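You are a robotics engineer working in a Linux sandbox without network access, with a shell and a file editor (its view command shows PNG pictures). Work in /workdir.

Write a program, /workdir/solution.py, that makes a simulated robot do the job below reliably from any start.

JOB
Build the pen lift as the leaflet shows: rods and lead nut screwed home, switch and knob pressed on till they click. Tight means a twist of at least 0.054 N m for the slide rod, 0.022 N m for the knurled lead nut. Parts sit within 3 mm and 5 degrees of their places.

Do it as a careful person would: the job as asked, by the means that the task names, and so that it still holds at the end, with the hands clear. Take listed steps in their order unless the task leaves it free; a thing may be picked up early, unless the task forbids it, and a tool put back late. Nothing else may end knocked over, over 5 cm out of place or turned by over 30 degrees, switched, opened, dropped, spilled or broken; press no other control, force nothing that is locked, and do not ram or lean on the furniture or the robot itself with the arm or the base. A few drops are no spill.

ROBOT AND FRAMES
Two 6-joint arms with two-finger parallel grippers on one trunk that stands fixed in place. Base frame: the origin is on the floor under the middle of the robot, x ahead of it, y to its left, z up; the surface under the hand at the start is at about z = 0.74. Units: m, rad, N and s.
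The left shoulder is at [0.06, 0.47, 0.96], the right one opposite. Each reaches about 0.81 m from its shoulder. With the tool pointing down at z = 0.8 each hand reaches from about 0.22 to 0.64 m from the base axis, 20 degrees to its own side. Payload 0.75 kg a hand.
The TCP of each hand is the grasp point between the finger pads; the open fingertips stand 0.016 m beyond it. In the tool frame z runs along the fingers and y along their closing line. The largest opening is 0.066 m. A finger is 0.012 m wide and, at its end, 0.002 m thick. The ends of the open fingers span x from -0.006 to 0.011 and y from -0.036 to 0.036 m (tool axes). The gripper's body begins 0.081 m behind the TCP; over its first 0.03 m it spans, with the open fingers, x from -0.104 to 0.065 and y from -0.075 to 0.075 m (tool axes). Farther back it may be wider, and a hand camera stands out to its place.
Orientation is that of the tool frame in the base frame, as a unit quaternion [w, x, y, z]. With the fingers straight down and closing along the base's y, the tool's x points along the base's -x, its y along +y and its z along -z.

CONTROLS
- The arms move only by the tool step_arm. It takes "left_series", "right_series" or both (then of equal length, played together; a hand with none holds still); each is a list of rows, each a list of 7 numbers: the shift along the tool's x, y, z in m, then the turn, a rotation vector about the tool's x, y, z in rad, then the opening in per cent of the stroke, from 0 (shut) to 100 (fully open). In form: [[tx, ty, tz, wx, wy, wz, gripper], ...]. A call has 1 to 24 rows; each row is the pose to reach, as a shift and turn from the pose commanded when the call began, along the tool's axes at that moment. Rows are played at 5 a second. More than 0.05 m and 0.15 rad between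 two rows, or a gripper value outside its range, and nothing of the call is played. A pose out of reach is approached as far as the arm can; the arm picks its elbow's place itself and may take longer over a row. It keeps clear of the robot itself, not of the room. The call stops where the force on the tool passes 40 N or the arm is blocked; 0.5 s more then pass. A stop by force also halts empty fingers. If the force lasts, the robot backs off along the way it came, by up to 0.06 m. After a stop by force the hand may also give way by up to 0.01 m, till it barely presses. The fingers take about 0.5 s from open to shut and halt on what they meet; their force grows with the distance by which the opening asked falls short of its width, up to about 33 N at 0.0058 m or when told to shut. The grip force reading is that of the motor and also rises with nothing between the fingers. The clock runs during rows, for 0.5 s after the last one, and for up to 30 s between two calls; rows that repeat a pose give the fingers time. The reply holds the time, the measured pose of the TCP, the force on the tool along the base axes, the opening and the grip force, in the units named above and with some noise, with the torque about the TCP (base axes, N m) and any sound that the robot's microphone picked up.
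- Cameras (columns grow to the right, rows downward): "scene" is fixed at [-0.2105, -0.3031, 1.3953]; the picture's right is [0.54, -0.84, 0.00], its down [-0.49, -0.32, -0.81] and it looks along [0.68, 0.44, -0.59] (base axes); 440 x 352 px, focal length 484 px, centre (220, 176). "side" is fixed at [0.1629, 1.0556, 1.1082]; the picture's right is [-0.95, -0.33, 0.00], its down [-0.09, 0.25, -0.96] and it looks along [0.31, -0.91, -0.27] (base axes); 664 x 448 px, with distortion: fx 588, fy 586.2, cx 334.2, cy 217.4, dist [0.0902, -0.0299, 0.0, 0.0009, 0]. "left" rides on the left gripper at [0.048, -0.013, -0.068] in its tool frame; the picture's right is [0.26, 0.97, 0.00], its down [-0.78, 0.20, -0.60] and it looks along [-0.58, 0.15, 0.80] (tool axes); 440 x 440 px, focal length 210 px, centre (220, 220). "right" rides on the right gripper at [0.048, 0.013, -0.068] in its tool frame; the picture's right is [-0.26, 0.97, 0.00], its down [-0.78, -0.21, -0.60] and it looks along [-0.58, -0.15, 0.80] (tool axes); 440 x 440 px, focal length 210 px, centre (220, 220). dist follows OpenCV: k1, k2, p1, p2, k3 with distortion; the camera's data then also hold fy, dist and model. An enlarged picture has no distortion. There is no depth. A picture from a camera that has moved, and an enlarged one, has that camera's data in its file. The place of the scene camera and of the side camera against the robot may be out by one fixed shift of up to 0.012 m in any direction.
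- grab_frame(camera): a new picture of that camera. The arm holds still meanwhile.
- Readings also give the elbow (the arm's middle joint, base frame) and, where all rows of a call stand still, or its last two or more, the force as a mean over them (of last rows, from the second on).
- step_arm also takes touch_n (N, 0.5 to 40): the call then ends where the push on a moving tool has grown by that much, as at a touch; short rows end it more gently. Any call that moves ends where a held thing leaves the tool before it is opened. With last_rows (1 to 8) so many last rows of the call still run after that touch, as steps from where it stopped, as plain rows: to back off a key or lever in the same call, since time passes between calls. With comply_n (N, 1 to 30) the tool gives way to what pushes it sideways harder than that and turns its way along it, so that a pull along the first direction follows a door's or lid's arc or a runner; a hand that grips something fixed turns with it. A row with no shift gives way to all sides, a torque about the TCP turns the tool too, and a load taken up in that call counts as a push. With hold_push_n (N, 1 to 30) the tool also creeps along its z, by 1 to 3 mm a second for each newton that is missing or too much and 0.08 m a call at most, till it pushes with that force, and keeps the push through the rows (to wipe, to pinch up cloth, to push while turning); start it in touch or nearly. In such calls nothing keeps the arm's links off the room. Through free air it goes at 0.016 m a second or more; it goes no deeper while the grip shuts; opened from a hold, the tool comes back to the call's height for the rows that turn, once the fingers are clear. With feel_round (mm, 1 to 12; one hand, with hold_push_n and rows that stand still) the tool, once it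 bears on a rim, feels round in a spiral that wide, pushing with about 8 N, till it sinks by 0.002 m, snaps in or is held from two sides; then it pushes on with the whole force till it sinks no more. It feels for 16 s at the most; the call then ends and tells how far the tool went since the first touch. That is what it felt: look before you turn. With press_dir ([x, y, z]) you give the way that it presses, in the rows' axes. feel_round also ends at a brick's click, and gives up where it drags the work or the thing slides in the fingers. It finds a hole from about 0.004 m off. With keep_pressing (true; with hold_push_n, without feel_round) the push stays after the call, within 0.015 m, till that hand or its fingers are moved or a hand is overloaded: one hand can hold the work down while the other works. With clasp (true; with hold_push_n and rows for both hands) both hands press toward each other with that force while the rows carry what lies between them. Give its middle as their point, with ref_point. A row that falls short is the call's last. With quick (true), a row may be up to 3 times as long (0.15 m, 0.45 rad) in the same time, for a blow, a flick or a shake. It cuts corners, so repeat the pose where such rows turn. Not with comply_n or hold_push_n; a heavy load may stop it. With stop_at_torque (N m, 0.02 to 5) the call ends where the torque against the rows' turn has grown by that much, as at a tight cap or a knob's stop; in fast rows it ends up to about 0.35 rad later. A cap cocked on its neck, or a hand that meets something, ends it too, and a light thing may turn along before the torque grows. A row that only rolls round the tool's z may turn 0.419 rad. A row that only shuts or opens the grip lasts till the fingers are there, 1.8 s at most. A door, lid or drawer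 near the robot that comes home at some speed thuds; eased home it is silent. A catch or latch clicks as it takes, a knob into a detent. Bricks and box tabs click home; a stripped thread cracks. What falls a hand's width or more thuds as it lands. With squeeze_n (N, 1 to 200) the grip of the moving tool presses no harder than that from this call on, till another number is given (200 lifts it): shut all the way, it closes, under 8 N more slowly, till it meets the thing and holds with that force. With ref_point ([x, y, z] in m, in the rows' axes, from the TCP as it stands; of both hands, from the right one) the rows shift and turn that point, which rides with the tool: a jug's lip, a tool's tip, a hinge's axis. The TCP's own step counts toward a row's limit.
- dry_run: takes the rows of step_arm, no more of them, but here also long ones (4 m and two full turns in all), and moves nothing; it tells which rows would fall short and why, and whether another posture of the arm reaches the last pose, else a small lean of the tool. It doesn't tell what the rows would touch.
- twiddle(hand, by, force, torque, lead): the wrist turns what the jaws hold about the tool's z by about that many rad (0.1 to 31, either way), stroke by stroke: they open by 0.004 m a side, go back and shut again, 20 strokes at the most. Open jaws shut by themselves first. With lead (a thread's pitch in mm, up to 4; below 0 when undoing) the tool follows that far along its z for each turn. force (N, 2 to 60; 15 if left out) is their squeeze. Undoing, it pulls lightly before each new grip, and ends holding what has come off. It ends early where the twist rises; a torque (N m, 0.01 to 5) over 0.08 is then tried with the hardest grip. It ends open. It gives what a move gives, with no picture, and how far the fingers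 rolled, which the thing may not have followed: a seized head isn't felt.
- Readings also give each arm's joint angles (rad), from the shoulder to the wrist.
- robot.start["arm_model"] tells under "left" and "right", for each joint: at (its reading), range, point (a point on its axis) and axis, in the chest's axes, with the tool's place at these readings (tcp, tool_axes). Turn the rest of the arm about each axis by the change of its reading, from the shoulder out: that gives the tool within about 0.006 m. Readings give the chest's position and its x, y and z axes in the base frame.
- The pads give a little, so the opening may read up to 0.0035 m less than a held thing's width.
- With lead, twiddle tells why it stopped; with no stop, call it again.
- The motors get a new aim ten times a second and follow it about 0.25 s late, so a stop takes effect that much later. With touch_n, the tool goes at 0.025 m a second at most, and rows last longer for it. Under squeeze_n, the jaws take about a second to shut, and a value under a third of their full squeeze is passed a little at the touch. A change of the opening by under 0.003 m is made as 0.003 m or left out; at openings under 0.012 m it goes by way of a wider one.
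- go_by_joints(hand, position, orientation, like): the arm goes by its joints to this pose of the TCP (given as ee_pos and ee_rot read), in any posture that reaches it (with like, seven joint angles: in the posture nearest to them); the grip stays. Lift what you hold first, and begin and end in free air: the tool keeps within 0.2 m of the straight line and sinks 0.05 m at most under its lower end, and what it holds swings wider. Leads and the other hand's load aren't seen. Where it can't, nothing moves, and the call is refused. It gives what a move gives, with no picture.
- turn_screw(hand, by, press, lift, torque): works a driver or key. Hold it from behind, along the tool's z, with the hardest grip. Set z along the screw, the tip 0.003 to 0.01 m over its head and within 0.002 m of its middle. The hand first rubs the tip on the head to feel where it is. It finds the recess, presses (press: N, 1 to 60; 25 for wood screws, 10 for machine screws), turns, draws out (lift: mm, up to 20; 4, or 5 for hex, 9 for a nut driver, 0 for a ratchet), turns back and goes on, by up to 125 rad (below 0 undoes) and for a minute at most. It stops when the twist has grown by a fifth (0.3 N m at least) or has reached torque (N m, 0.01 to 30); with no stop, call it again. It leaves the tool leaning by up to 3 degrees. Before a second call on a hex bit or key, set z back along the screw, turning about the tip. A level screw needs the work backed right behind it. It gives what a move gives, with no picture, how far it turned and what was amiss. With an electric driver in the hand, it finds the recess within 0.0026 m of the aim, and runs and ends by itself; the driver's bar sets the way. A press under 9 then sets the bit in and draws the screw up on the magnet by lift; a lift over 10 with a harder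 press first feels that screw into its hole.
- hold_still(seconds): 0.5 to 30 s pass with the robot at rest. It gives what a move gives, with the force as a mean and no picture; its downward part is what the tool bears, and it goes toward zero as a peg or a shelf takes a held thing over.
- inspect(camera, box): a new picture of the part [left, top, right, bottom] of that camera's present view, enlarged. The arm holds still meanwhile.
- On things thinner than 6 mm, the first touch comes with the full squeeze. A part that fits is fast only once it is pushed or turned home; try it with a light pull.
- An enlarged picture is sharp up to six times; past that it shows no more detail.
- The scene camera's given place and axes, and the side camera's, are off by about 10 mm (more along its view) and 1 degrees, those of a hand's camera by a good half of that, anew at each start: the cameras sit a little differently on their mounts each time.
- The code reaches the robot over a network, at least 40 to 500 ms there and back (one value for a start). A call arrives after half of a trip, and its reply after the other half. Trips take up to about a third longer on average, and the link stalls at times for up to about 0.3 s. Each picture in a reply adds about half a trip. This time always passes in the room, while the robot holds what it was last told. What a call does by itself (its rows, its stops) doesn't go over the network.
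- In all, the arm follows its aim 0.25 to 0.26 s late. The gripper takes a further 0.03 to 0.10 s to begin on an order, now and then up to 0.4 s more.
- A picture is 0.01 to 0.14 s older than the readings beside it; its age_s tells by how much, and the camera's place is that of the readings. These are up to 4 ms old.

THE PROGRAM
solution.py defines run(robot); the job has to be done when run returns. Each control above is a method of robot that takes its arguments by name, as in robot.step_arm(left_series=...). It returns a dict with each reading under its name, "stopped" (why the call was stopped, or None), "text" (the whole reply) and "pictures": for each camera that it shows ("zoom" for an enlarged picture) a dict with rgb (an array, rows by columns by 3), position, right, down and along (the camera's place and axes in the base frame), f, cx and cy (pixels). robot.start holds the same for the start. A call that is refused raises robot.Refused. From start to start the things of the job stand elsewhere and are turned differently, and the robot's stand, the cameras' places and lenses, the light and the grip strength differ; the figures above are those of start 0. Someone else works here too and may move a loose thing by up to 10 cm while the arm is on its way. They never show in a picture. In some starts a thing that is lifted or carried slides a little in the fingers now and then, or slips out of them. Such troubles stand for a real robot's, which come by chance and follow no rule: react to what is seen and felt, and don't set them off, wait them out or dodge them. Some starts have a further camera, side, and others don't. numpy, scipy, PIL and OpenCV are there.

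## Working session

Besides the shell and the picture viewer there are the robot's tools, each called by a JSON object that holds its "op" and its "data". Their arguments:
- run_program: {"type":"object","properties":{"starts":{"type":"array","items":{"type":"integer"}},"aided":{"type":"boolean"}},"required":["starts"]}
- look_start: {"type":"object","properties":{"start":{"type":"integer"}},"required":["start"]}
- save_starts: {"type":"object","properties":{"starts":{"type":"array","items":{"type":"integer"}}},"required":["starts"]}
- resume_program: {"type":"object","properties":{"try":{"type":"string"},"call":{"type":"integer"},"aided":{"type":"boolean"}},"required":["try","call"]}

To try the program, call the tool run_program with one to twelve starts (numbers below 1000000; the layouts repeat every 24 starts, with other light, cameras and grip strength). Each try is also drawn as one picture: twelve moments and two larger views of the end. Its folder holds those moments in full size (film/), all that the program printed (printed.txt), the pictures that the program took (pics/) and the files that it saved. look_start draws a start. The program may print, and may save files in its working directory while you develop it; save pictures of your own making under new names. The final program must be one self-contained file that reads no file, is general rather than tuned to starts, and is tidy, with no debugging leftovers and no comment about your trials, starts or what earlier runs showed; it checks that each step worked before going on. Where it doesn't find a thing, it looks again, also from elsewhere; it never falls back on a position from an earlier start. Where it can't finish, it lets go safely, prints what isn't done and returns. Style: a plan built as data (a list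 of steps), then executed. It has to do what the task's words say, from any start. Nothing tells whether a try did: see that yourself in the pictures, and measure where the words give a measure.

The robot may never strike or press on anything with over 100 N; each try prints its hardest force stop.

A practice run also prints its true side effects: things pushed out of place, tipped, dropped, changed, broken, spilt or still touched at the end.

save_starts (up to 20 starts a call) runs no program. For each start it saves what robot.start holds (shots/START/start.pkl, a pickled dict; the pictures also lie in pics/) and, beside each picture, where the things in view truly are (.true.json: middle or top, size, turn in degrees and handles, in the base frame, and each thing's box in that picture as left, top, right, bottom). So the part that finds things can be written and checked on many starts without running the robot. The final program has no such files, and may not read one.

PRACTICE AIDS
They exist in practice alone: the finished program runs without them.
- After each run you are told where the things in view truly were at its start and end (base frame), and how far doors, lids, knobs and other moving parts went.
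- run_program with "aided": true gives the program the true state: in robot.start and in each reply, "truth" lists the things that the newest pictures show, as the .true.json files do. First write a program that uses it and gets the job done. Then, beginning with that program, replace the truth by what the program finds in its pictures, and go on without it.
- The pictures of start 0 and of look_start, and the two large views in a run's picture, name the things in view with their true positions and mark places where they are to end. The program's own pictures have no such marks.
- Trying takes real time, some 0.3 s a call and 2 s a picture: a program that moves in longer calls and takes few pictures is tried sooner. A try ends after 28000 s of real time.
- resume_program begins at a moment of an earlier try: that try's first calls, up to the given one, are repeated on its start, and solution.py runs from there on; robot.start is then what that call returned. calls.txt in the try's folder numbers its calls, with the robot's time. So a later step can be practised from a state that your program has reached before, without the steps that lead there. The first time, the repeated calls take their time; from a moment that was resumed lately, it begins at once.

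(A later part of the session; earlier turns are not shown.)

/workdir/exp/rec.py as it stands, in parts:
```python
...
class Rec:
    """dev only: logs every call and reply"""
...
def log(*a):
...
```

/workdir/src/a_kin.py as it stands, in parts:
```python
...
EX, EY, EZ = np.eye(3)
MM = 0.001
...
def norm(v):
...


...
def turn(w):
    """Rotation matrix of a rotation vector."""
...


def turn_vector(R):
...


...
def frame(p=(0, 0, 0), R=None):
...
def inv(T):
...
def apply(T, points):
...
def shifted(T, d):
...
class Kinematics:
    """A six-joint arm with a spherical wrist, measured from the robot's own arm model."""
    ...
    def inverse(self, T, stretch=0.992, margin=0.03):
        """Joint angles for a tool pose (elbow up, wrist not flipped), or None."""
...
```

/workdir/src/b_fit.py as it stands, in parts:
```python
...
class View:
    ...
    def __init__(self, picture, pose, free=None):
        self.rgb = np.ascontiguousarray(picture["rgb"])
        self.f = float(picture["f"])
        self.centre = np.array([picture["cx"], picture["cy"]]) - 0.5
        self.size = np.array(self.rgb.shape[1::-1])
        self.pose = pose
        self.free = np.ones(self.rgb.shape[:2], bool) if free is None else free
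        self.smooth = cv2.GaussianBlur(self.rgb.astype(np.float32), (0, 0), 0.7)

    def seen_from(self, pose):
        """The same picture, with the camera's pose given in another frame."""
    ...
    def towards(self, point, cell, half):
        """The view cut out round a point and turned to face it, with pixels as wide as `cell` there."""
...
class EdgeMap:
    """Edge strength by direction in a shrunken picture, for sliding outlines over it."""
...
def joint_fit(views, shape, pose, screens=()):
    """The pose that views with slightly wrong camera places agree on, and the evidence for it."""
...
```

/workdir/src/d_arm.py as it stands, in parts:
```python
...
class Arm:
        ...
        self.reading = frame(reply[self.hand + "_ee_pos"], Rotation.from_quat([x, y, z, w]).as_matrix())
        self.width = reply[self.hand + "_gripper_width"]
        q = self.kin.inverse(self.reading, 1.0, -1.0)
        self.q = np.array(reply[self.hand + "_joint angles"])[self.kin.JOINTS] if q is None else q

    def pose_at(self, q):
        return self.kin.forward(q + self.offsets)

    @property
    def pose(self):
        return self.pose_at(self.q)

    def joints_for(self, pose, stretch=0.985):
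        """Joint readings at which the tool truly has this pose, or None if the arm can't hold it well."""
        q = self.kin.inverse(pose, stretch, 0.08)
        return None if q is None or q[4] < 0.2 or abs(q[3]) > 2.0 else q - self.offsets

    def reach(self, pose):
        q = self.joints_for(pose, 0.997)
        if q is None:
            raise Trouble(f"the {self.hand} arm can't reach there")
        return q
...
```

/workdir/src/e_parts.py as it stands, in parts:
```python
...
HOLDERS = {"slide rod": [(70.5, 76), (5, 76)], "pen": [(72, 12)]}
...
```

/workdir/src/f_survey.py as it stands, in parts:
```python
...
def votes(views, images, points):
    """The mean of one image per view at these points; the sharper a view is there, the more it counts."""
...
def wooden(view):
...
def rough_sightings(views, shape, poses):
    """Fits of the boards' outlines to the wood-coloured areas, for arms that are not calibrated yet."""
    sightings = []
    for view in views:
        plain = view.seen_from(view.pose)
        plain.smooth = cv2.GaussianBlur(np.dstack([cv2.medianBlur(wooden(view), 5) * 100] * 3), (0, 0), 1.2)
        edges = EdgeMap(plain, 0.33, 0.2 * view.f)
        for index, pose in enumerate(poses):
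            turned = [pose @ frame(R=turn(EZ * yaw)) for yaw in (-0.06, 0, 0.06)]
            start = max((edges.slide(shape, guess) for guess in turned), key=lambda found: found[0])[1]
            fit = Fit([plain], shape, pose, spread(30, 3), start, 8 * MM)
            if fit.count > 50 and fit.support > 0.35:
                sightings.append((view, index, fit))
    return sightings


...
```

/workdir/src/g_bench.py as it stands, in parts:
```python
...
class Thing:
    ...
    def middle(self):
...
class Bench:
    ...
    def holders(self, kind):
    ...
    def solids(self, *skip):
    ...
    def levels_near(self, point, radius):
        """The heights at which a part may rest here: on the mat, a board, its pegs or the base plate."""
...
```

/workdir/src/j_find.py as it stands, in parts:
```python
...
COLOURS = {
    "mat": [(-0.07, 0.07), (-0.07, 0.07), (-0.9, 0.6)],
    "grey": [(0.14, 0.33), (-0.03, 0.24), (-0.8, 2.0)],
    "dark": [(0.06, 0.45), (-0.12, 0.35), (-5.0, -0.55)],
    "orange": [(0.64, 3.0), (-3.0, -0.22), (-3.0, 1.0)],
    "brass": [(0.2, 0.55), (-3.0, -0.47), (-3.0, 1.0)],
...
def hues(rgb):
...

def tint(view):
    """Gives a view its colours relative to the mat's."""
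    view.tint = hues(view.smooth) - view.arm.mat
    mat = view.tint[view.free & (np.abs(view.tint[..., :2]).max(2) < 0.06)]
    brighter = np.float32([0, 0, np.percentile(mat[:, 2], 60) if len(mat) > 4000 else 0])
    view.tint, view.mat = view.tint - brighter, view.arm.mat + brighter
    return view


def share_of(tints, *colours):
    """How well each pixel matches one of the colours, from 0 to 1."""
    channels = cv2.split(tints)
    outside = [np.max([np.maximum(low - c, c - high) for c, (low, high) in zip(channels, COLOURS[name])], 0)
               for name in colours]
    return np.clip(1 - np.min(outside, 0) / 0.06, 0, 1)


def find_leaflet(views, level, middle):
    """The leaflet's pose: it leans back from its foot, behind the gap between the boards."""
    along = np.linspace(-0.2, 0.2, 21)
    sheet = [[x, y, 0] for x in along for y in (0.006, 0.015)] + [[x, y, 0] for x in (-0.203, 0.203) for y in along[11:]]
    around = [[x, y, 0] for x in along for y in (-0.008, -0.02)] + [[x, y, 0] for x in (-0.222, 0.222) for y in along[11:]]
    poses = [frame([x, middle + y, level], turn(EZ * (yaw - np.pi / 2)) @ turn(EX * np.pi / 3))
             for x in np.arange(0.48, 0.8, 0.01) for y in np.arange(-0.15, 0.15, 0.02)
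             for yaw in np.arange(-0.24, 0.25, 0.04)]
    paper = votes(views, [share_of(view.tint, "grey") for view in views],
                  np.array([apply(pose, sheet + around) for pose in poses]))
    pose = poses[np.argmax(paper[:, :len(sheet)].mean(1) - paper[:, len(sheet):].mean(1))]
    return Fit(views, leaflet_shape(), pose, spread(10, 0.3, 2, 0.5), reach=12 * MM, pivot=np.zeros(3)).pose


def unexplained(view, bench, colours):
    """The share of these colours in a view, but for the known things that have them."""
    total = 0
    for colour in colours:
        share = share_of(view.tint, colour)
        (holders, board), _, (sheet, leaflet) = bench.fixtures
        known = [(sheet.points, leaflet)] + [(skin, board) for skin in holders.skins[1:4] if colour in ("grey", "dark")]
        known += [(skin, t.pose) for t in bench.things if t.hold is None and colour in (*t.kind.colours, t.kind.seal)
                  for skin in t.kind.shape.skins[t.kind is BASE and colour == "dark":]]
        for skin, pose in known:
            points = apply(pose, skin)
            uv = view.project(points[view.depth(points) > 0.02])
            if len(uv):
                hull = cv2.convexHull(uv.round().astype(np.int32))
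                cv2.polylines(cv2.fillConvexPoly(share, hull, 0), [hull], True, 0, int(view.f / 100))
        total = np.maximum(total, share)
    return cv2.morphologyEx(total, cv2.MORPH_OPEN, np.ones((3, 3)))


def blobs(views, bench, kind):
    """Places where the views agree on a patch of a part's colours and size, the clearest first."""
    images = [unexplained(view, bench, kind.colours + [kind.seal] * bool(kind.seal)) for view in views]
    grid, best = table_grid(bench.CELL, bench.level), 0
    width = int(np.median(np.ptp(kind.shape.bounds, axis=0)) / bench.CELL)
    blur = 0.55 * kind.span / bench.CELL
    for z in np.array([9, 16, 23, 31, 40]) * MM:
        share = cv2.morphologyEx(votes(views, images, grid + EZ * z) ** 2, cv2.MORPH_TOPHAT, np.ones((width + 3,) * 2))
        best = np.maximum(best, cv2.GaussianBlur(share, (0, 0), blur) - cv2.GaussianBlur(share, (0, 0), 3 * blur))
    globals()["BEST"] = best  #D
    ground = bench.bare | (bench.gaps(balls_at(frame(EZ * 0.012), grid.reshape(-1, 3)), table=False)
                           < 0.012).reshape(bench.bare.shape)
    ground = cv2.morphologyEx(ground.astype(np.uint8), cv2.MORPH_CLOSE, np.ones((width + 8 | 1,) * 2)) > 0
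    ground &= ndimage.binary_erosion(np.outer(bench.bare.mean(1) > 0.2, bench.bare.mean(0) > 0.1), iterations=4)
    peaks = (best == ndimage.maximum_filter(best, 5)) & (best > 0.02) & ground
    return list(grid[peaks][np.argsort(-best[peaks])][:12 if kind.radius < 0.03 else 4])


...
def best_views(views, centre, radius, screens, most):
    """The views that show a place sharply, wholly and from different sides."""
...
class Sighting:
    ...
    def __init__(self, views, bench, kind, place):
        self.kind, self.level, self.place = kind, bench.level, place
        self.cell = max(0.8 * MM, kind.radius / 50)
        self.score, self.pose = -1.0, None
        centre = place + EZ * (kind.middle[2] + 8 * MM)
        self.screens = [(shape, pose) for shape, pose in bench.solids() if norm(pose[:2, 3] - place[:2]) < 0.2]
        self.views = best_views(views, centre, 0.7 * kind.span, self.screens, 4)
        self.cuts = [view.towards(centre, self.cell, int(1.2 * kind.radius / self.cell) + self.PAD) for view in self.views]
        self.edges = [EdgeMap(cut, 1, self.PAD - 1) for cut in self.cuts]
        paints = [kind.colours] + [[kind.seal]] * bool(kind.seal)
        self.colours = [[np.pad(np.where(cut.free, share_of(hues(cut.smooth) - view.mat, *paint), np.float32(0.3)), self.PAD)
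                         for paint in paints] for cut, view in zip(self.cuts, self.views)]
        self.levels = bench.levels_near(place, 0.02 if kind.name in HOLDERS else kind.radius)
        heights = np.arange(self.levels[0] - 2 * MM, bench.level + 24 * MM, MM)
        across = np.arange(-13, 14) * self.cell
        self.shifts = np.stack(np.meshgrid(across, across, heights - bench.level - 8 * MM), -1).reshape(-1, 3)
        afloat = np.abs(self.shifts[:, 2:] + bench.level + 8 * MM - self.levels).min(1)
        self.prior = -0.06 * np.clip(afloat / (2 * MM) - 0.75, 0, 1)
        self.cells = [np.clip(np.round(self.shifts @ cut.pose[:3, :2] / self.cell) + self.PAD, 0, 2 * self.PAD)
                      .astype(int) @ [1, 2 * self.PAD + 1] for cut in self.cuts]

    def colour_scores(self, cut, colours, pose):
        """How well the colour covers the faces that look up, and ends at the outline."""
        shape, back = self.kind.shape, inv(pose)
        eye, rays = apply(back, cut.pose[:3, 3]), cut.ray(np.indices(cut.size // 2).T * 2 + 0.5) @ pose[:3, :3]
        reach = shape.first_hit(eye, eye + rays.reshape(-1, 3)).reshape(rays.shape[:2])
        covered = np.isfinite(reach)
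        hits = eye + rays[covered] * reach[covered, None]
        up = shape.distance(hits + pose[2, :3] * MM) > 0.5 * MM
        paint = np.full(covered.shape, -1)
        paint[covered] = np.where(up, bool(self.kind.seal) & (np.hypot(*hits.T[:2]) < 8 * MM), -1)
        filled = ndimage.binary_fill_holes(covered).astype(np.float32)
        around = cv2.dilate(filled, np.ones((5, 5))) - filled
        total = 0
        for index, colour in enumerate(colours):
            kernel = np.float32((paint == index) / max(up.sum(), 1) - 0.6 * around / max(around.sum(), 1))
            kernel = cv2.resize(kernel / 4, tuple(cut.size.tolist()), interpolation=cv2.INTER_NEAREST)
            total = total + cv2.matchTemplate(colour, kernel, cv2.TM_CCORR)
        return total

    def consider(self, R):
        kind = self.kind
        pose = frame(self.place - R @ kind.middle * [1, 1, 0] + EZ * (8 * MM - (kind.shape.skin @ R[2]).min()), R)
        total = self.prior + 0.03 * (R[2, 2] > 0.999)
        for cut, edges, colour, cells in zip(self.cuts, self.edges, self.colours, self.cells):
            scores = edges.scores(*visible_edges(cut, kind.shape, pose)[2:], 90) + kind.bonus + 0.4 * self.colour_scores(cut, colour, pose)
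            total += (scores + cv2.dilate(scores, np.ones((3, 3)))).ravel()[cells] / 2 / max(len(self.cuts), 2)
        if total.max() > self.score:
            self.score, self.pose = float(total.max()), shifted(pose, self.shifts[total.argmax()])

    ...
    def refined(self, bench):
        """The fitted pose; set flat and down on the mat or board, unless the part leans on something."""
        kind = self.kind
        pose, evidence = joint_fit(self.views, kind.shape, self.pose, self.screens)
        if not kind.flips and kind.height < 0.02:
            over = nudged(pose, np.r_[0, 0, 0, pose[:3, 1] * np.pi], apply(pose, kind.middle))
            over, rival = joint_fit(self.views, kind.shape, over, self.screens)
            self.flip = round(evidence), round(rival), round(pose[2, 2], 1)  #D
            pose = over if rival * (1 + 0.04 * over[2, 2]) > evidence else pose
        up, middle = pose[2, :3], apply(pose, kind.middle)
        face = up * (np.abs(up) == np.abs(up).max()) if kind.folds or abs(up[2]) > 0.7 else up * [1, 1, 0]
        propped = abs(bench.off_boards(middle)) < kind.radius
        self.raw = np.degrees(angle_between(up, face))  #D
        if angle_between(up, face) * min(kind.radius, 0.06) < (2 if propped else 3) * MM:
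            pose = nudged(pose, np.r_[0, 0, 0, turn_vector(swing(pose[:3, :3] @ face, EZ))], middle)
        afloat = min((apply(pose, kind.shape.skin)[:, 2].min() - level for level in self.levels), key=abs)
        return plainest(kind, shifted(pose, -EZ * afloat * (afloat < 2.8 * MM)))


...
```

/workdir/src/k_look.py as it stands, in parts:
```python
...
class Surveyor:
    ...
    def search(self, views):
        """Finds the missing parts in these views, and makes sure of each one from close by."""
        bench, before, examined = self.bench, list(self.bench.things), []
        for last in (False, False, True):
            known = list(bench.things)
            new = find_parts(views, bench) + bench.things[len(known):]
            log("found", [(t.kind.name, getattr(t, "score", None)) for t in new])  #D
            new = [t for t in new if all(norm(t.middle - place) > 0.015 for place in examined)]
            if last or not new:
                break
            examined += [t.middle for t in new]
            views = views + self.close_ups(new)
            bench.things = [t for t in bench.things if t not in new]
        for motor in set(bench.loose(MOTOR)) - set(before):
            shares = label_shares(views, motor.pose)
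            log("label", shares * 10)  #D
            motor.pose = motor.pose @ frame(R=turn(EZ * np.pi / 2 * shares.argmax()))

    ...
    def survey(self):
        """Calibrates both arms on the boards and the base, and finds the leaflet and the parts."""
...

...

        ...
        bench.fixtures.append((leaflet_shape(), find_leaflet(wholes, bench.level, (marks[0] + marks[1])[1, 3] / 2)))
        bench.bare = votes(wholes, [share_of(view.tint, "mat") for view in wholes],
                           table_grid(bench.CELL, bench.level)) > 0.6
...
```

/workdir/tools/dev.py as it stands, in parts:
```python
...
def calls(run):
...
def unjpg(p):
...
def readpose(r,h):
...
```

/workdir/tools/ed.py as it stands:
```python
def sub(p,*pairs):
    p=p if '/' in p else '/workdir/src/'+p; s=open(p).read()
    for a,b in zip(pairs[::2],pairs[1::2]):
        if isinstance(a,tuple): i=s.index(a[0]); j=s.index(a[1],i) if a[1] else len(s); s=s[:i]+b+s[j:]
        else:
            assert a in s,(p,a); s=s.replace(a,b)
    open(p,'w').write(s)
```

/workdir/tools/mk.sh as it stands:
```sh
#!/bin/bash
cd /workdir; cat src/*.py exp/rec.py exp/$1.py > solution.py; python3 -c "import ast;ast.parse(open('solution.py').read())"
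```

View /workdir/view/m.png

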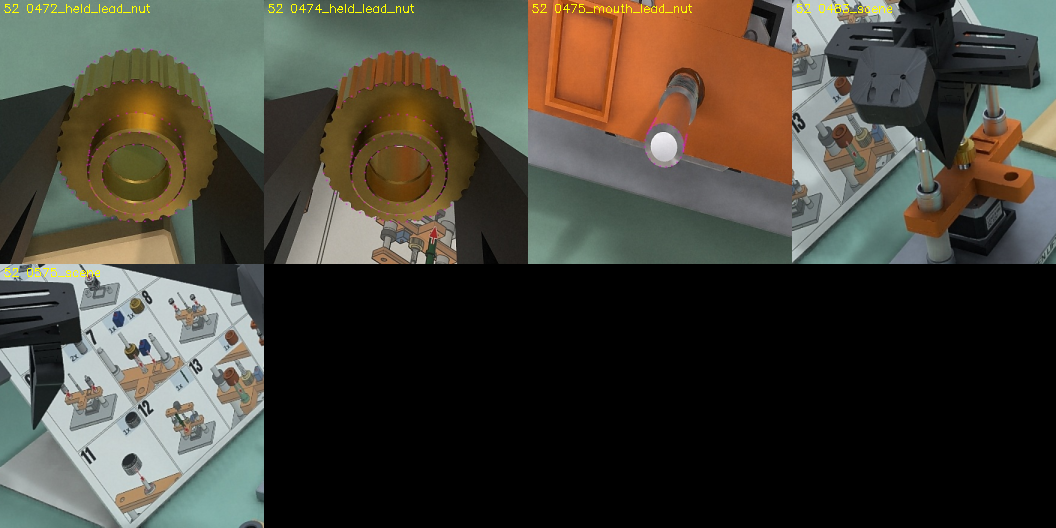

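```bash
cd /workdir; cat > /tmp/t.py <<'E'
import sys; sys.path.insert(0,'/workdir/tools')
from dev import *
L=calls('026_start52')
for i in (293,482):
    n,t,kw,r=L[i]; S=np.array(kw['left_series']); S[:,:3]*=1e3; print(S[::2]); print(r['text'][:900])
print([ (k,v) for k,v in L[482][3].items() if 'stop' in k])
print(L[491][3]['pictures']['zoom'].keys(), unjpg(L[491][3]['pictures']['zoom'])['rgb'].shape)
E
python3 /tmp/t.py; sed -n '292,295p;481,484p' runs/026_start52/calls.txt | cut -c1-250
```

```text
[[-1.95 -3.47 16.04 -0.   -0.03 -0.01  0.  ]
 [ 1.77 -6.01 17.73 -0.   -0.02  0.47  0.  ]
 [ 3.91 -6.75 17.78 -0.   -0.02  1.18  0.  ]
 [ 6.24 -5.23 17.88 -0.01 -0.01  1.89  0.  ]
 [ 8.3  -3.02 11.75  0.01 -0.    2.6   0.  ]
 [ 6.    0.36  1.9  -0.03  0.   -2.97  0.  ]
 [ 3.72  1.95 -0.08 -0.02 -0.   -2.26  0.  ]
 [ 1.61  1.5  -0.06 -0.01 -0.   -1.55  0.  ]
 [-0.65 -0.5   1.18 -0.   -0.   -0.84  0.  ]
 [-1.13 -1.98  6.67 -0.   -0.02 -0.49  0.  ]]
clock: 657.1
left_ee_pos: [0.53, 0.281, 0.8759]
left_ee_rot: [-0.002, 0.77, 0.636, -0.043]
left_ft_force: [7.3, -3.4, 0.6]
left_torque: [-0.01, 0.01, 0.02]
left_gripper_width: 0.0
left_finger_force: 25.7
left_joint angles: [0.354, 0.649, 0.0, 1.22, 0.073, 1.321, -1.428]
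left_elbow: [0.2749, 0.3911, 1.1631]
right_ee_pos: [0.2942, -0.5629, 1.0304]
right_ee_rot: [-0.009, 0.02, 1.0, -0.008]
right_ft_force: [-0.4, -0.4, -0.5]
right_torque: [-0.02, 0.01, 0.01]
right_gripper_width: 0.0659
right_finger_force: 0.0
right_joint angles: [-0.361, -0.34, 0.0, 2.019, -0.021, 1.475, -0.319]
right_elbow: [0.0192, -0.4551, 1.2629]
left joints allow a turn about the tool's z of: [1.571, -4.363]
chest position: [-0.0, 0.0001, 0.96]
chest axes: [[1.0, 0.0, 0.0], [0.0, 1.0, 0.0], [0.0, 0.0, 1.0]]
stopped in row 15 (left hand): the held thing left the tool; the commanded pose is now the measured one
[[ -1.37  -0.03  -7.17   0.01  -0.01   0.     0.  ]
 [ -1.46  -0.25 -26.85   0.04  -0.02  -0.59   0.  ]
 [  0.98   1.54 -26.57   0.05  -0.    -1.31   0.  ]
 [  5.43  -0.87 -25.9    0.05   0.02  -2.02   0.  ]
 [  6.67  -1.7  -25.68   0.06   0.03  -2.37   0.  ]]
clock: 1048.4
left_ee_pos: [0.5233, 0.245, 0.8513]
left_ee_rot: [0.044, 0.816, -0.575, -0.031]
left_ft_force: [-6.6, 3.2, -0.1]
left_torque: [-0.26, -0.54, -0.07]
left_gripper_width: 0.0
left_finger_force: 25.7
left_joint angles: [0.424, 0.733, 0.0, 1.154, 0.077, 1.333, 2.316]
left_elbow: [0.2827, 0.3691, 1.1429]
right_ee_pos: [0.2947, -0.5638, 1.03]
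right_ee_rot: [-0.009, 0.023, 1.0, -0.008]
right_ft_force: [-1.2, 0.8, 0.2]
right_torque: [0.0, 0.18, -0.01]
right_gripper_width: 0.0322
right_finger_force: 0.1
right_joint angles: [-0.365, -0.337, 0.0, 2.018, -0.021, 1.473, -0.318]
right_elbow: [0.0202, -0.455, 1.2629]
left joints allow a turn about the tool's z of: [5.236, -0.698]
chest position: [-0.0001, 0.0002, 0.96]
chest axes: [[1.0, -0.0001, 0.0001], [0.0001, 1.0, -0.0001], [-0.0001, 0.0001, 1.0]]
stopped in row 7 (left hand): the held thing left the tool; the commanded pose is now t
[('stopped', 'stopped in row 7 (left hand): the held thing left the tool; the commanded pose is now the measured one'), ('stopped in row 7 (left hand)', 'the held thing left the tool; the commanded pose is now the measured one')]
dict_keys(['position', 'right', 'down', 'along', 'f', 'cx', 'cy', 'age_s', 'rgb']) (440, 440, 3)
292 653.0 s step_arm
293 657.1 s step_arm
294 658.2 s go_by_joints
295 659.9 s step_arm
481 1045.7 s step_arm
482 1048.4 s step_arm
483 1048.8 s inspect
484 1050.0 s go_by_joints
```

View /workdir/runs/026_start52/film/06_672s.png

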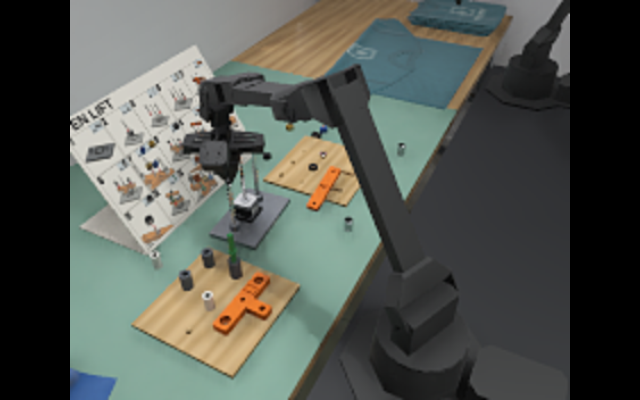

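```bash
cd /workdir; grep calibrated runs/026_start52/log.txt | tail -1; cat > exp/e16.py <<'E'
def load_calls(p):
    f=open(p,'rb'); L=[]
    while True:
        try: L.append(pickle.load(f))
        except Exception: return L
def run(robot):
    robot=Rec(robot); S=load_calls('/workdir/runs/026_start52/calls.pkl')[482][2]['left_series']
    T=[np.eye(4)]+[frame(s[:3],turn(s[3:6])) for s in S]
    for a,b in zip(T,T[1:]):
        d=inv(a)@b; r=robot.step_arm(left_series=[[*d[:3,3].tolist(),*turn_vector(d[:3,:3]).tolist(),0]],quick=True)
        print(r['clock'],r['left_ee_pos'],r['left_joint angles'][6],r['left_gripper_width'],r['left_finger_force'],r['left_ft_force'],r['stopped'])
E
tools/mk.sh e16
```

```text
59 92s calibrated 52 1.10 [ 38.8   4.5  -8.2 -91.2 -50.5  35.3] [-11.3  -3.4  -2.7  14.   -9.7 -56.8]
```

{"op": "resume_program", "data": {"try": "026_start52", "call": 481}}

```text
start 52: the program ran to its end; ended at 1057 s after 10 calls; force stops 0; side effects: pl motor is still touched; pl nut is still touched; picture: runs/027_start52/film.png
truly, at the start (base frame, m): pen lift base middle [0.512, 0.207, 0.755], turned -88.0 degrees; lead screw motor middle [0.465, 0.615, 0.817], turned -58.0 degrees; pen carriage middle [0.37, 0.434, 0.759], turned -92.0 degrees; stop sleeve middle [0.602, 0.421, 0.757], turned 72.0 degrees; linear bearing middle [0.301, -0.168, 0.754], turned -131.0 degrees; rubber bumper middle [0.604, -0.002, 0.745], turned -7.0 degrees; stop sleeve middle [0.441, 0.465, 0.766], turned -92.0 degrees; linear bearing middle [0.306, 0.154, 0.754], turned -172.0 degrees; rubber bumper middle [0.47, 0.0, 0.754], turned -90.0 degrees; top bridge middle [0.405, 0.07, 0.76], turned -90.0 degrees; red-sealed bearing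 middle [0.47, -0.056, 0.758], turned -90.0 degrees; plotter pen middle [0.443, 0.378, 0.803], turned -92.0 degrees; copper pen weight middle [0.342, -0.081, 0.756], turned -7.0 degrees; slide rod middle [0.509, 0.443, 0.81], turned -92.0 degrees; slide rod middle [0.507, 0.378, 0.81], turned -92.0 degrees; knurled lead nut middle [0.621, -0.151, 0.748], turned 65.0 degrees
truly, at the end (base frame, m): pen lift base middle [0.512, 0.219, 0.759], turned -86.0 degrees; lead screw motor middle [0.53, 0.219, 0.835], turned -86.0 degrees; pen carriage middle [0.507, 0.218, 0.819], turned -86.0 degrees; stop sleeve middle [0.528, 0.168, 0.79], turned 75.0 degrees; linear bearing middle [0.524, 0.272, 0.826], turned -74.0 degrees; rubber bumper middle [0.604, -0.002, 0.745], turned -7.0 degrees; stop sleeve middle [0.521, 0.272, 0.79], turned 24.0 degrees; linear bearing middle [0.531, 0.168, 0.826], turned 84.0 degrees; rubber bumper middle [0.47, 0.0, 0.754], turned -90.0 degrees; top bridge middle [0.405, 0.07, 0.76], turned -90.0 degrees; red-sealed bearing middle [0.47, -0.056, 0.758], turned -90.0 degrees; plotter pen middle [0.443, 0.378, 0.803], turned -92.0 degrees; copper pen weight middle [0.342, -0.081, 0.756], turned -7.0 degrees; slide rod middle [0.523, 0.272, 0.827], turned -156.0 degrees; slide rod middle [0.53, 0.168, 0.827], turned -4.0 degrees; knurled lead nut middle [0.53, 0.219, 0.838], turned 120.0 degrees
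1046.8 [0.5262, 0.2264, 0.849] 0.508 0.0204 33.6 [-10.6, 3.8, 2.8] None
1047.9 [0.5266, 0.2273, 0.8489] 0.723 0.0204 33.1 [-5.1, 3.1, 4.6] None
1048.9 [0.5275, 0.231, 0.8484] 1.073 0.0204 33.1 [21.6, -10.1, -1.2] None
1050.0 [0.5275, 0.2346, 0.849] 1.443 0.0189 33.3 [15.7, -4.0, -2.1] None
1051.6 [0.5287, 0.2433, 0.8493] 1.799 0.0 25.9 [-2.4, 2.0, -0.1] stopped in row 1 (left hand): the held thing left the tool; the commanded pose is now the measured one
1052.7 [0.5258, 0.245, 0.849] 2.126 0.0 26.6 [6.7, -1.2, 8.0] None
1053.7 [0.5238, 0.2451, 0.8505] 2.489 0.0 26.0 [2.2, 2.7, 8.9] None
1054.8 [0.5203, 0.2434, 0.8514] 2.822 0.0 25.5 [4.2, -0.3, 11.4] None
1055.9 [0.5202, 0.2433, 0.8514] 2.848 0.0 25.6 [-2.0, 2.5, 9.7] None
1057.0 [0.5201, 0.2433, 0.8514] 2.854 0.0 25.7 [-3.2, 2.7, 8.1] None
```

```bash
cd /workdir; cat > /tmp/t.py <<'E'
import sys; sys.path.insert(0,'/workdir/tools')
from dev import *
np.set_printoptions(precision=3)
L=calls('026_start52'); K=Kinematics(L[0][3],'left')
def q(r): return K.inverse(readpose(r,'left'),1,-1)
aim=None
for i,(n,t,kw,r) in enumerate(L[:483]):
    if n=='go_by_joints' and kw['hand']=='left':
        o=kw['orientation']; aim=frame(kw['position'],Rotation.from_quat([*o[1:],o[0]]).as_matrix())
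    elif n=='step_arm' and 'left_series' in kw:
        if i==482:
            for s in kw['left_series']: print('   aim',K.inverse(aim@frame(s[:3],turn(s[3:6])),1,-1))
        s=kw['left_series'][-1]; aim=aim@frame(s[:3],turn(s[3:6]))
        if i in(130,170,172,173,176,178,261,263,264,267,269,290,291,292,310,328,380,470,479,480,481): print(i,q(r),(q(r)-K.inverse(aim,1,-1))*1e3)
for n,t,kw,r in calls('027_start52'): print(q(r))
E
python3 /tmp/t.py
```

```text
130 [-0.367  0.359  1.529  0.093  1.308 -0.342] [ 2.16   3.585 -0.846 -1.472  2.471 -0.439]
170 [ 0.554  0.862  0.797  0.091  1.532 -2.565] [ 0.245 50.535  4.956  2.137  2.029 -0.411]
172 [0.551 0.881 0.78  0.087 1.546 2.894] [-0.762 45.617  3.057 -3.449  2.071 -7.644]
173 [ 0.553  0.88   0.785  0.088  1.541 -2.892] [ 2.74  45.516  2.934  0.353  6.943 11.197]
176 [0.553 0.883 0.784 0.09  1.534 2.899] [ 0.668 51.723  1.998 -0.712 -2.074 -2.785]
178 [ 0.552  0.888  0.776  0.089  1.54  -2.899] [ 1.936 58.643 -6.292  0.659  9.011  4.108]
261 [0.385 0.651 1.183 0.086 1.357 0.403] [ 4.568 49.995 -2.918 -1.825  8.269  4.303]
263 [0.385 0.639 1.223 0.088 1.344 2.893] [-0.09  38.73   7.439 -4.374 -4.332 -6.24 ]
264 [ 0.386  0.642  1.222  0.092  1.344 -2.897] [ 4.645 22.701  6.375 -0.254 -4.046  9.326]
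267 [0.384 0.642 1.221 0.092 1.345 2.894] [-0.966 45.189  5.637 -0.712  0.233 -5.642]
269 [ 0.384  0.642  1.222  0.094  1.343 -2.9  ] [ 1.932 27.452  7.519  0.977 -2.803  6.112]
290 [ 0.384  0.646  1.233  0.092  1.329 -2.901] [ 2.485 26.168 11.011 -0.644 -4.443  5.895]
291 [0.385 0.646 1.233 0.09  1.329 2.902] [-0.124 43.383  9.122 -2.048 -1.635  2.369]
292 [0.385 0.644 1.236 0.086 1.326 2.908] [ 0.285 41.349 12.102 -6.116 -4.568  8.141]
310 [0.405 0.194 1.84  0.002 0.768 0.174] [-1.729 36.439  3.644  6.434  2.485 -3.405]
328 [ 0.622  0.623  1.153 -0.191  1.216  0.903] [-0.719 13.316 -3.891  1.651  4.312  2.651]
380 [ 0.368  0.55   1.204  0.235  1.352 -1.166] [-0.674  3.06  17.754 -1.573 -7.82   0.03 ]
470 [0.941 0.652 1.652 0.093 0.887 0.422] [ 2.48  43.898 -1.097 -1.331  1.341  4.598]
479 [0.452 0.74  1.067 0.085 1.399 0.513] [ 0.043  5.688  0.755  2.106  1.982 -1.704]
480 [0.452 0.763 1.096 0.084 1.344 0.512] [-0.561  8.138 -4.441  1.444  9.055 -2.597]
481 [0.451 0.762 1.107 0.085 1.329 0.51 ] [-1.686 -5.472 -2.437  1.433  8.55  -4.765]
   aim [0.449 0.759 1.101 0.085 1.33  0.51 ]
   aim [0.449 0.764 1.098 0.085 1.335 0.747]
   aim [0.445 0.714 1.115 0.09  1.326 1.102]
   aim [0.443 0.709 1.125 0.093 1.323 1.457]
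   aim [0.442 0.703 1.136 0.096 1.317 1.814]
   aim [0.445 0.697 1.148 0.099 1.31  2.172]
   aim [0.448 0.691 1.159 0.102 1.303 2.53 ]
   aim [0.45  0.687 1.167 0.103 1.297 2.861]
   aim [0.45  0.687 1.168 0.103 1.296 2.885]
   aim [0.451 0.687 1.168 0.103 1.296 2.891]
[0.451 0.761 1.109 0.084 1.327 0.51 ]
[0.45  0.763 1.105 0.085 1.332 0.509]
[0.448 0.763 1.106 0.085 1.331 0.723]
[0.442 0.758 1.116 0.084 1.323 1.075]
[0.435 0.753 1.123 0.084 1.324 1.443]
[0.423 0.75  1.128 0.074 1.332 1.8  ]
[0.422 0.747 1.136 0.074 1.339 2.126]
[0.423 0.738 1.147 0.076 1.337 2.488]
[0.428 0.729 1.162 0.078 1.333 2.824]
[0.428 0.726 1.166 0.079 1.329 2.848]
[0.428 0.727 1.164 0.079 1.331 2.855]
```

```bash
cd /workdir; grep -l stop_at_torque exp/*.py; grep -h "turned\|torques\|twist" runs/02[2-5]*/log.txt | awk '{$1="";$2="";print}' | sed 's/\[[^]]*\] \[.*, /t /' | tr '\n' ';' | cut -c1-3500
```

```text
exp/e12.py
  turned [ 0. -0. 6.6] -2.89 [0.23, 0.14, -0.02];  turned [-0.2 0.3 6. ] -2.90 [-0.17, -0.4, 0.03];  turned [ 0.4 -0.4 5.9] -2.90 [0.35, 0.23, -0.02];  turned [-1. 0.3 2.9] -2.90 [0.13, 0.38, 0.07];  turned [-2.1 0.6 -0.4] -2.89 [0.31, 0.35, -0.03];  turned [ 0.9 -0.9 2.7] -2.90 [0.08, -0.1, 0.07];  turned [ 0.5 -0.6 2.5] -2.90 [-0.12, -0.29, 0.09];  turned [ 0.3 -0.4 2.2] -2.89 [-0.11, -0.07, 0.12];  turned [ 1. -0.5 1.4] -2.89 [0.03, 0.15, 0.12];  turned [ 0.7 -0.6 0.7] -2.89 [0.08, -0.04, 0.06];  turned [ 0.4 -0.6 1.2] -2.89 [-0.11, 0.0, 0.08];  turned [ 0.7 -0.8 1.3] -2.90 [0.02, -0.16, 0.06];  turned [ 1.1 -0.7 1.2] -2.89 [0.08, -0.05, 0.08];  turned [ 0.7 -0.6 0.8] -2.90 [-0.02, -0.21, 0.06];  turned [ 1.2 -1. 0.8] -2.89 [-0.05, -0.2, 0.06];  turned [-0.1 -0.5 0.6] -2.89 [0.09, 0.36, 0.06];  turned [ 0.1 -0.6 0.8] -2.90 [0.05, -0.08, 0.05];  turned [ 0.4 -0.4 1.1] -2.89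 [0.19, 0.09, 0.06];  turned [ 0. -0.5 1.1] -2.89 [0.03, 0.25, 0.09];  turned [-0. -0.4 0.1] -2.89 [0.05, 0.39, 0.08];  turned [ 0.3 -0.8 0.7] -2.89 [0.27, 0.23, 0.03];  turned [ 0.5 -0.3 0.9] -2.89 [-0.1, 0.01, 0.09];  turned [ 0.6 -0.1 6.8] -2.89 [0.04, 0.37, 0.06];  turned [0.3 0.4 6.6] -2.89 [0.17, 0.35, -0.02];  turned [ 0.5 -0. 5.9] -2.89 [0.23, 0.38, 0.03];  turned [-0.2 0.3 4.6] -2.89 [0.23, 0.34, -0.01];  turned [ 0.6 -0.1 4.8] -2.89 [0.0, -0.14, 0.03];  turned [ 0.1 -0.1 3.5] -2.89 [0.18, 0.39, -0.01];  turned [ 1.1 -0.5 2.6] -2.89 [0.05, 0.13, 0.06];  turned [ 0.9 -0.4 2.2] -2.89 [-0.18, -0.34, 0.05];  torques [0.09, 0.08, 0.19, 0.14, 0.02];  torques [0.06, -0.03, 0.04];  twist 0.09;  turned [0.2 0. 6.6] -2.89 [0.1, 0.3, 0.07];  turned [ 0.6 -0.1 6.7] -2.90 [0.25, 0.21, 0.04];  turned [ 0.5 -0. 5.8] -2.90 [0.06, -0.04, 0.0];  turned [-0.7 -0.2 4.3] -2.90 [0.04, 0.33, 0.08];  turned [ 1. -0.1 4.3] -2.89 [0.07, 0.32, 0.06];  turned [ 0.2 -0.1 2.9] -2.90 [0.09, 0.45, 0.03];  turned [-0.3 -0.1 1.7] -2.89 [0.22, 0.31, 0.08];  turned [0.2 0.1 1. ] -2.89 [0.19, 0.31, 0.04];  turned [ 0.4 -0.1 0.8] -2.89 [0.09, -0.02, 0.06];  torques [0.09, 0.13, 0.17, 0.12, 0.03];  torques [0.02, 0.04, -0.01];  twist 0.09;  turned [-0.5 -0.4 30.1] -2.91 [-0.13, -0.35, 0.06];  turned [ 0.9 -0.7 8.5] -2.92 [0.11, 0.26, 0.06];  turned [ 1.5 -1.4 11.6] -2.92 [-0.15, -0.13, 0.05];  turned [ 0.2 -0.6 6.8] -2.92 [-0.09, -0.33, 0.05];  turned [-0.4 -0.9 8.3] -2.92 [-0.18, -0.3, 0.07];  turned [ 0.3 -0.5 5.2] -2.92 [-0.19, -0.21, 0.12];  turned [-0.4 -0. 5.7] -2.93 [-0.1, -0.37, 0.03];  turned [ 0.1 -0.4 4.4] -2.93 [0.08, 0.38, 0.04];  turned [ 0.1 -0.4 7.3] -2.93 [0.19, 0.22, -0.03];  turned [ 0.9 -0.6 4.9] -2.93 [-0.02, -0.04, 0.01];  turned [-0.3 -0.3 5.2] -2.92 [0.1, 0.07, 0.02];  turned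 [ 0.1 -0.4 4.2] -2.92 [0.08, 0.07, -0.01];  turned [ 0.3 -0.5 4.5] -2.93 [-0.15, -0.31, 0.05];  turned [ 0.4 -1. 7.4] -2.92 [-0.16, -0.15, 0.07];  turned [ 0.5 -0.9 4.1] -2.93 [0.15, 0.11, -0.05];  turned [ 0. -0.6 5.3] -2.92 [-0.18, -0.32, 0.04];  turned [-0.2 0.1 2.7] -2.93 [0.04, -0.17, 0.03];  turned [ 0.1 -0.2 2.6] -2.93 [-0.25, -0.27, 0.07];  turned [ 0.7 -1.3 5.6] -2.93 [-0.07, 0.0, 0.03];  turned [-0.9 -0.5 1.7] -2.92 [-0.07, -0.27, 0.06];  turned [-0.3 -0.1 2.2] -2.93 [0.14, -0.09, 0.01];  turned [ 0. -0. 2.6] -2.92 [-0.18, -0.11, 0.05];  turned [-0.5 -0. 7.5] -2.88 [-0.19, 0.0, 0.06];  turned [-0.3 -0.6 7.9] -2.89 [0.06, 0.04, -0.01];  turned [-0.3 -0.6 7.5] -2.89 [0.02, 0.13, -0.01];  turned [-0.4 -0.4 6.7] -2.89 [0.06, 0.08, 0.01];  turned [ 0.3 -0.6 6. ] -2.89 [0.02, 0.09, -0.03];  turne
```

```bash
cd /workdir; cat > /tmp/p.py <<'E'
import sys; sys.path.insert(0,'/workdir/tools')
from ed import sub
sub('b_fit.py','''        self.smooth = cv2.GaussianBlur(self.rgb.astype(np.float32), (0, 0), 0.7)
''','''
    @property
    @lru_cache(maxsize=6)
    def smooth(self):
        return cv2.GaussianBlur(self.rgb.astype(np.float32), (0, 0), 0.7)
''')
sub('f_survey.py',('        plain = view.seen_from(view.pose)','        edges = EdgeMap(plain'),
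'''        wood = cv2.GaussianBlur(cv2.medianBlur(wooden(view), 5) * 100, (0, 0), 1.0)
        plain = view.seen_from(view.pose)
        plain.rgb = np.dstack([wood] * 3)
''')
sub('j_find.py',('def tint(view):','def share_of'),'''def tint(view):
    """Notes the mat's colour in a view, and for each pixel which of the colours it has (one bit each)."""
    tints = hues(view.smooth) - view.arm.mat
    mat = tints[view.free & (np.abs(tints[..., :2]).max(2) < 0.06)]
    brighter = np.float32([0, 0, np.percentile(mat[:, 2], 60) if len(mat) > 4000 else 0])
    view.mat = view.arm.mat + brighter
    view.colours = np.packbits([share_of(tints - brighter, name) > 0.5 for name in COLOURS], 0, "little")[0]
    return view


def patches(view, colour):
    return (view.colours >> list(COLOURS).index(colour) & 1).astype(np.float32)


''','[share_of(view.tint, "grey") for view in views]','[patches(view, "grey") for view in views]',
'share = share_of(view.tint, colour)','share = patches(view, colour)',
'    return cv2.morphologyEx(total, cv2.MORPH_OPEN, np.ones((3, 3)))','    return cv2.morphologyEx(np.uint8(255 * total), cv2.MORPH_OPEN, np.ones((3, 3)))',
'''        share = cv2.morphologyEx(votes(views, images, grid + EZ * z) ** 2, cv2.MORPH_TOPHAT, np.ones((width + 3,) * 2))
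''','''        share = (votes(views, images, grid + EZ * z) / 255) ** 2
        share = cv2.morphologyEx(share, cv2.MORPH_TOPHAT, np.ones((width + 3,) * 2))
''',
('        centre = place + EZ * (kind.middle[2] + 8 * MM)','    def colour_scores'),
'''        self.centre = place + EZ * (kind.middle[2] + 8 * MM)
        self.screens = [(shape, pose) for shape, pose in bench.solids() if norm(pose[:2, 3] - place[:2]) < 0.2]
        self.views = best_views(views, self.centre, 0.7 * kind.span, self.screens, 4)
        self.levels = bench.levels_near(place, 0.02 if kind.name in HOLDERS else kind.radius)

    @lru_cache(maxsize=1)
    def maps(self):
        """The shifts to try, their prior scores, and for each view its edges, colours and the cell of each shift."""
        kind, pad, maps = self.kind, self.PAD, []
        heights = np.arange(self.levels[0] - 2 * MM, self.level + 24 * MM, MM)
        across = np.arange(-13, 14) * self.cell
        shifts = np.stack(np.meshgrid(across, across, heights - self.level - 8 * MM), -1).reshape(-1, 3)
        afloat = np.abs(shifts[:, 2:] + self.level + 8 * MM - self.levels).min(1)
        for view in self.views:
            cut = view.towards(self.centre, self.cell, int(1.2 * kind.radius / self.cell) + pad)
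            colours = [np.pad(np.where(cut.free, share_of(hues(cut.smooth) - view.mat, *paint), np.float32(0.3)), pad)
                       for paint in [kind.colours] + [[kind.seal]] * bool(kind.seal)]
            cells = np.clip(np.round(shifts @ cut.pose[:3, :2] / self.cell) + pad, 0, 2 * pad).astype(int)
            maps.append((cut, EdgeMap(cut, 1, pad - 1), colours, cells @ [1, 2 * pad + 1]))
        return shifts, -0.06 * np.clip(afloat / (2 * MM) - 0.75, 0, 1), maps

''',
'''        total = self.prior + 0.03 * (R[2, 2] > 0.999)
        for cut, edges, colour, cells in zip(self.cuts, self.edges, self.colours, self.cells):''',
'''        shifts, prior, maps = self.maps()
        total = prior + 0.03 * (R[2, 2] > 0.999)
        for cut, edges, colour, cells in maps:''','shifted(pose, self.shifts[total.argmax()])','shifted(pose, shifts[total.argmax()])',
'''        pose, evidence = joint_fit(self.views, kind.shape, self.pose, self.screens)
''','''        for holder in bench.holders(kind):
            if norm(holder + kind.middle - apply(self.pose, kind.middle)) < 0.02:
                return frame(holder)
        pose, evidence = joint_fit(self.views, kind.shape, self.pose, self.screens)
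''')
sub('k_look.py','[share_of(view.tint, "mat") for view in wholes]','[patches(view, "mat") for view in wholes]',
'log("found", [(t.kind.name, getattr(t, "score", None)) for t in new])','log("found", *["%s %.2f;" % (t.kind.name, getattr(t, "score", [0])[0]) for t in new])')
E
python3 /tmp/p.py; cat tools/t_find.py; cat tools/par.sh
```

```text
exec(open('/workdir/tools/dev.py').read()); cv2.setNumThreads(1)
for s in map(int,sys.argv[1:]):
    A,V,b=benched(s); T=truth(s); t0=time.time(); D=find_parts(V,b); out=[]; t0=time.time()-t0
    for th in b.things:
        k=th.kind; c=apply(th.pose,k.shape.bounds.mean(0)); cand=[t for t in T if NAMES[t['name']] is k]; tilt=np.degrees(tilt_of(th.pose))
        foot=(apply(th.pose,k.shape.skin)[:,2].min()-b.level)/MM; txt='%s %.2f/%d r%d %s t%d z%.0f'%(k.name,*th.score,tilt,foot)
        if cand:
            t=min(cand,key=lambda t:norm(c[:2]-t['centre'][:2])); d=norm(c[:2]-t['centre'][:2])/MM
            if d<15: T.remove(t)
            if d>15 or abs(tilt-t['tilt'])>3 or abs(foot-(t['foot_top_z'][0]-.74)/MM)>2.5 or th.score[0]<.85: out.append(txt+' [d%d t%d z%.0f]'%(d,t['tilt'],(t['foot_top_z'][0]-.74)/MM))
        elif tilt>1 or th.score[0]<.85 or k not in (SWITCH,KNOB): out.append(txt+str(c[:2]))
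    miss=[k.name+str([x.middle[:2].round(2).tolist() for x in D if x.kind is k][:2]) for g in SEARCH_ORDER for k in g if b.lacks(k)]
    print(s,'%ds'%t0,' | '.join(out),'MISS' if miss else '',*miss,*[(t['name'],t['centre'][:2],t['tilt']) for t in T],flush=True)
    pickle.dump([(t.kind.name,t.pose) for t in b.things],open(f'view/found{s}.pkl','wb'))
#!/bin/bash
export OMP_NUM_THREADS=1 OPENBLAS_NUM_THREADS=1; cd /workdir; t=$1; shift; L=("$@"); [ $# = 0 ] && L=($(seq 0 23)); n=$(( (${#L[@]}+1)/2 ))
python3 tools/$t.py ${L[@]:0:$n} > /tmp/f1 2>&1 &
python3 tools/$t.py ${L[@]:$n} > /tmp/f2 2>&1; wait; cat /tmp/f1 /tmp/f2
```

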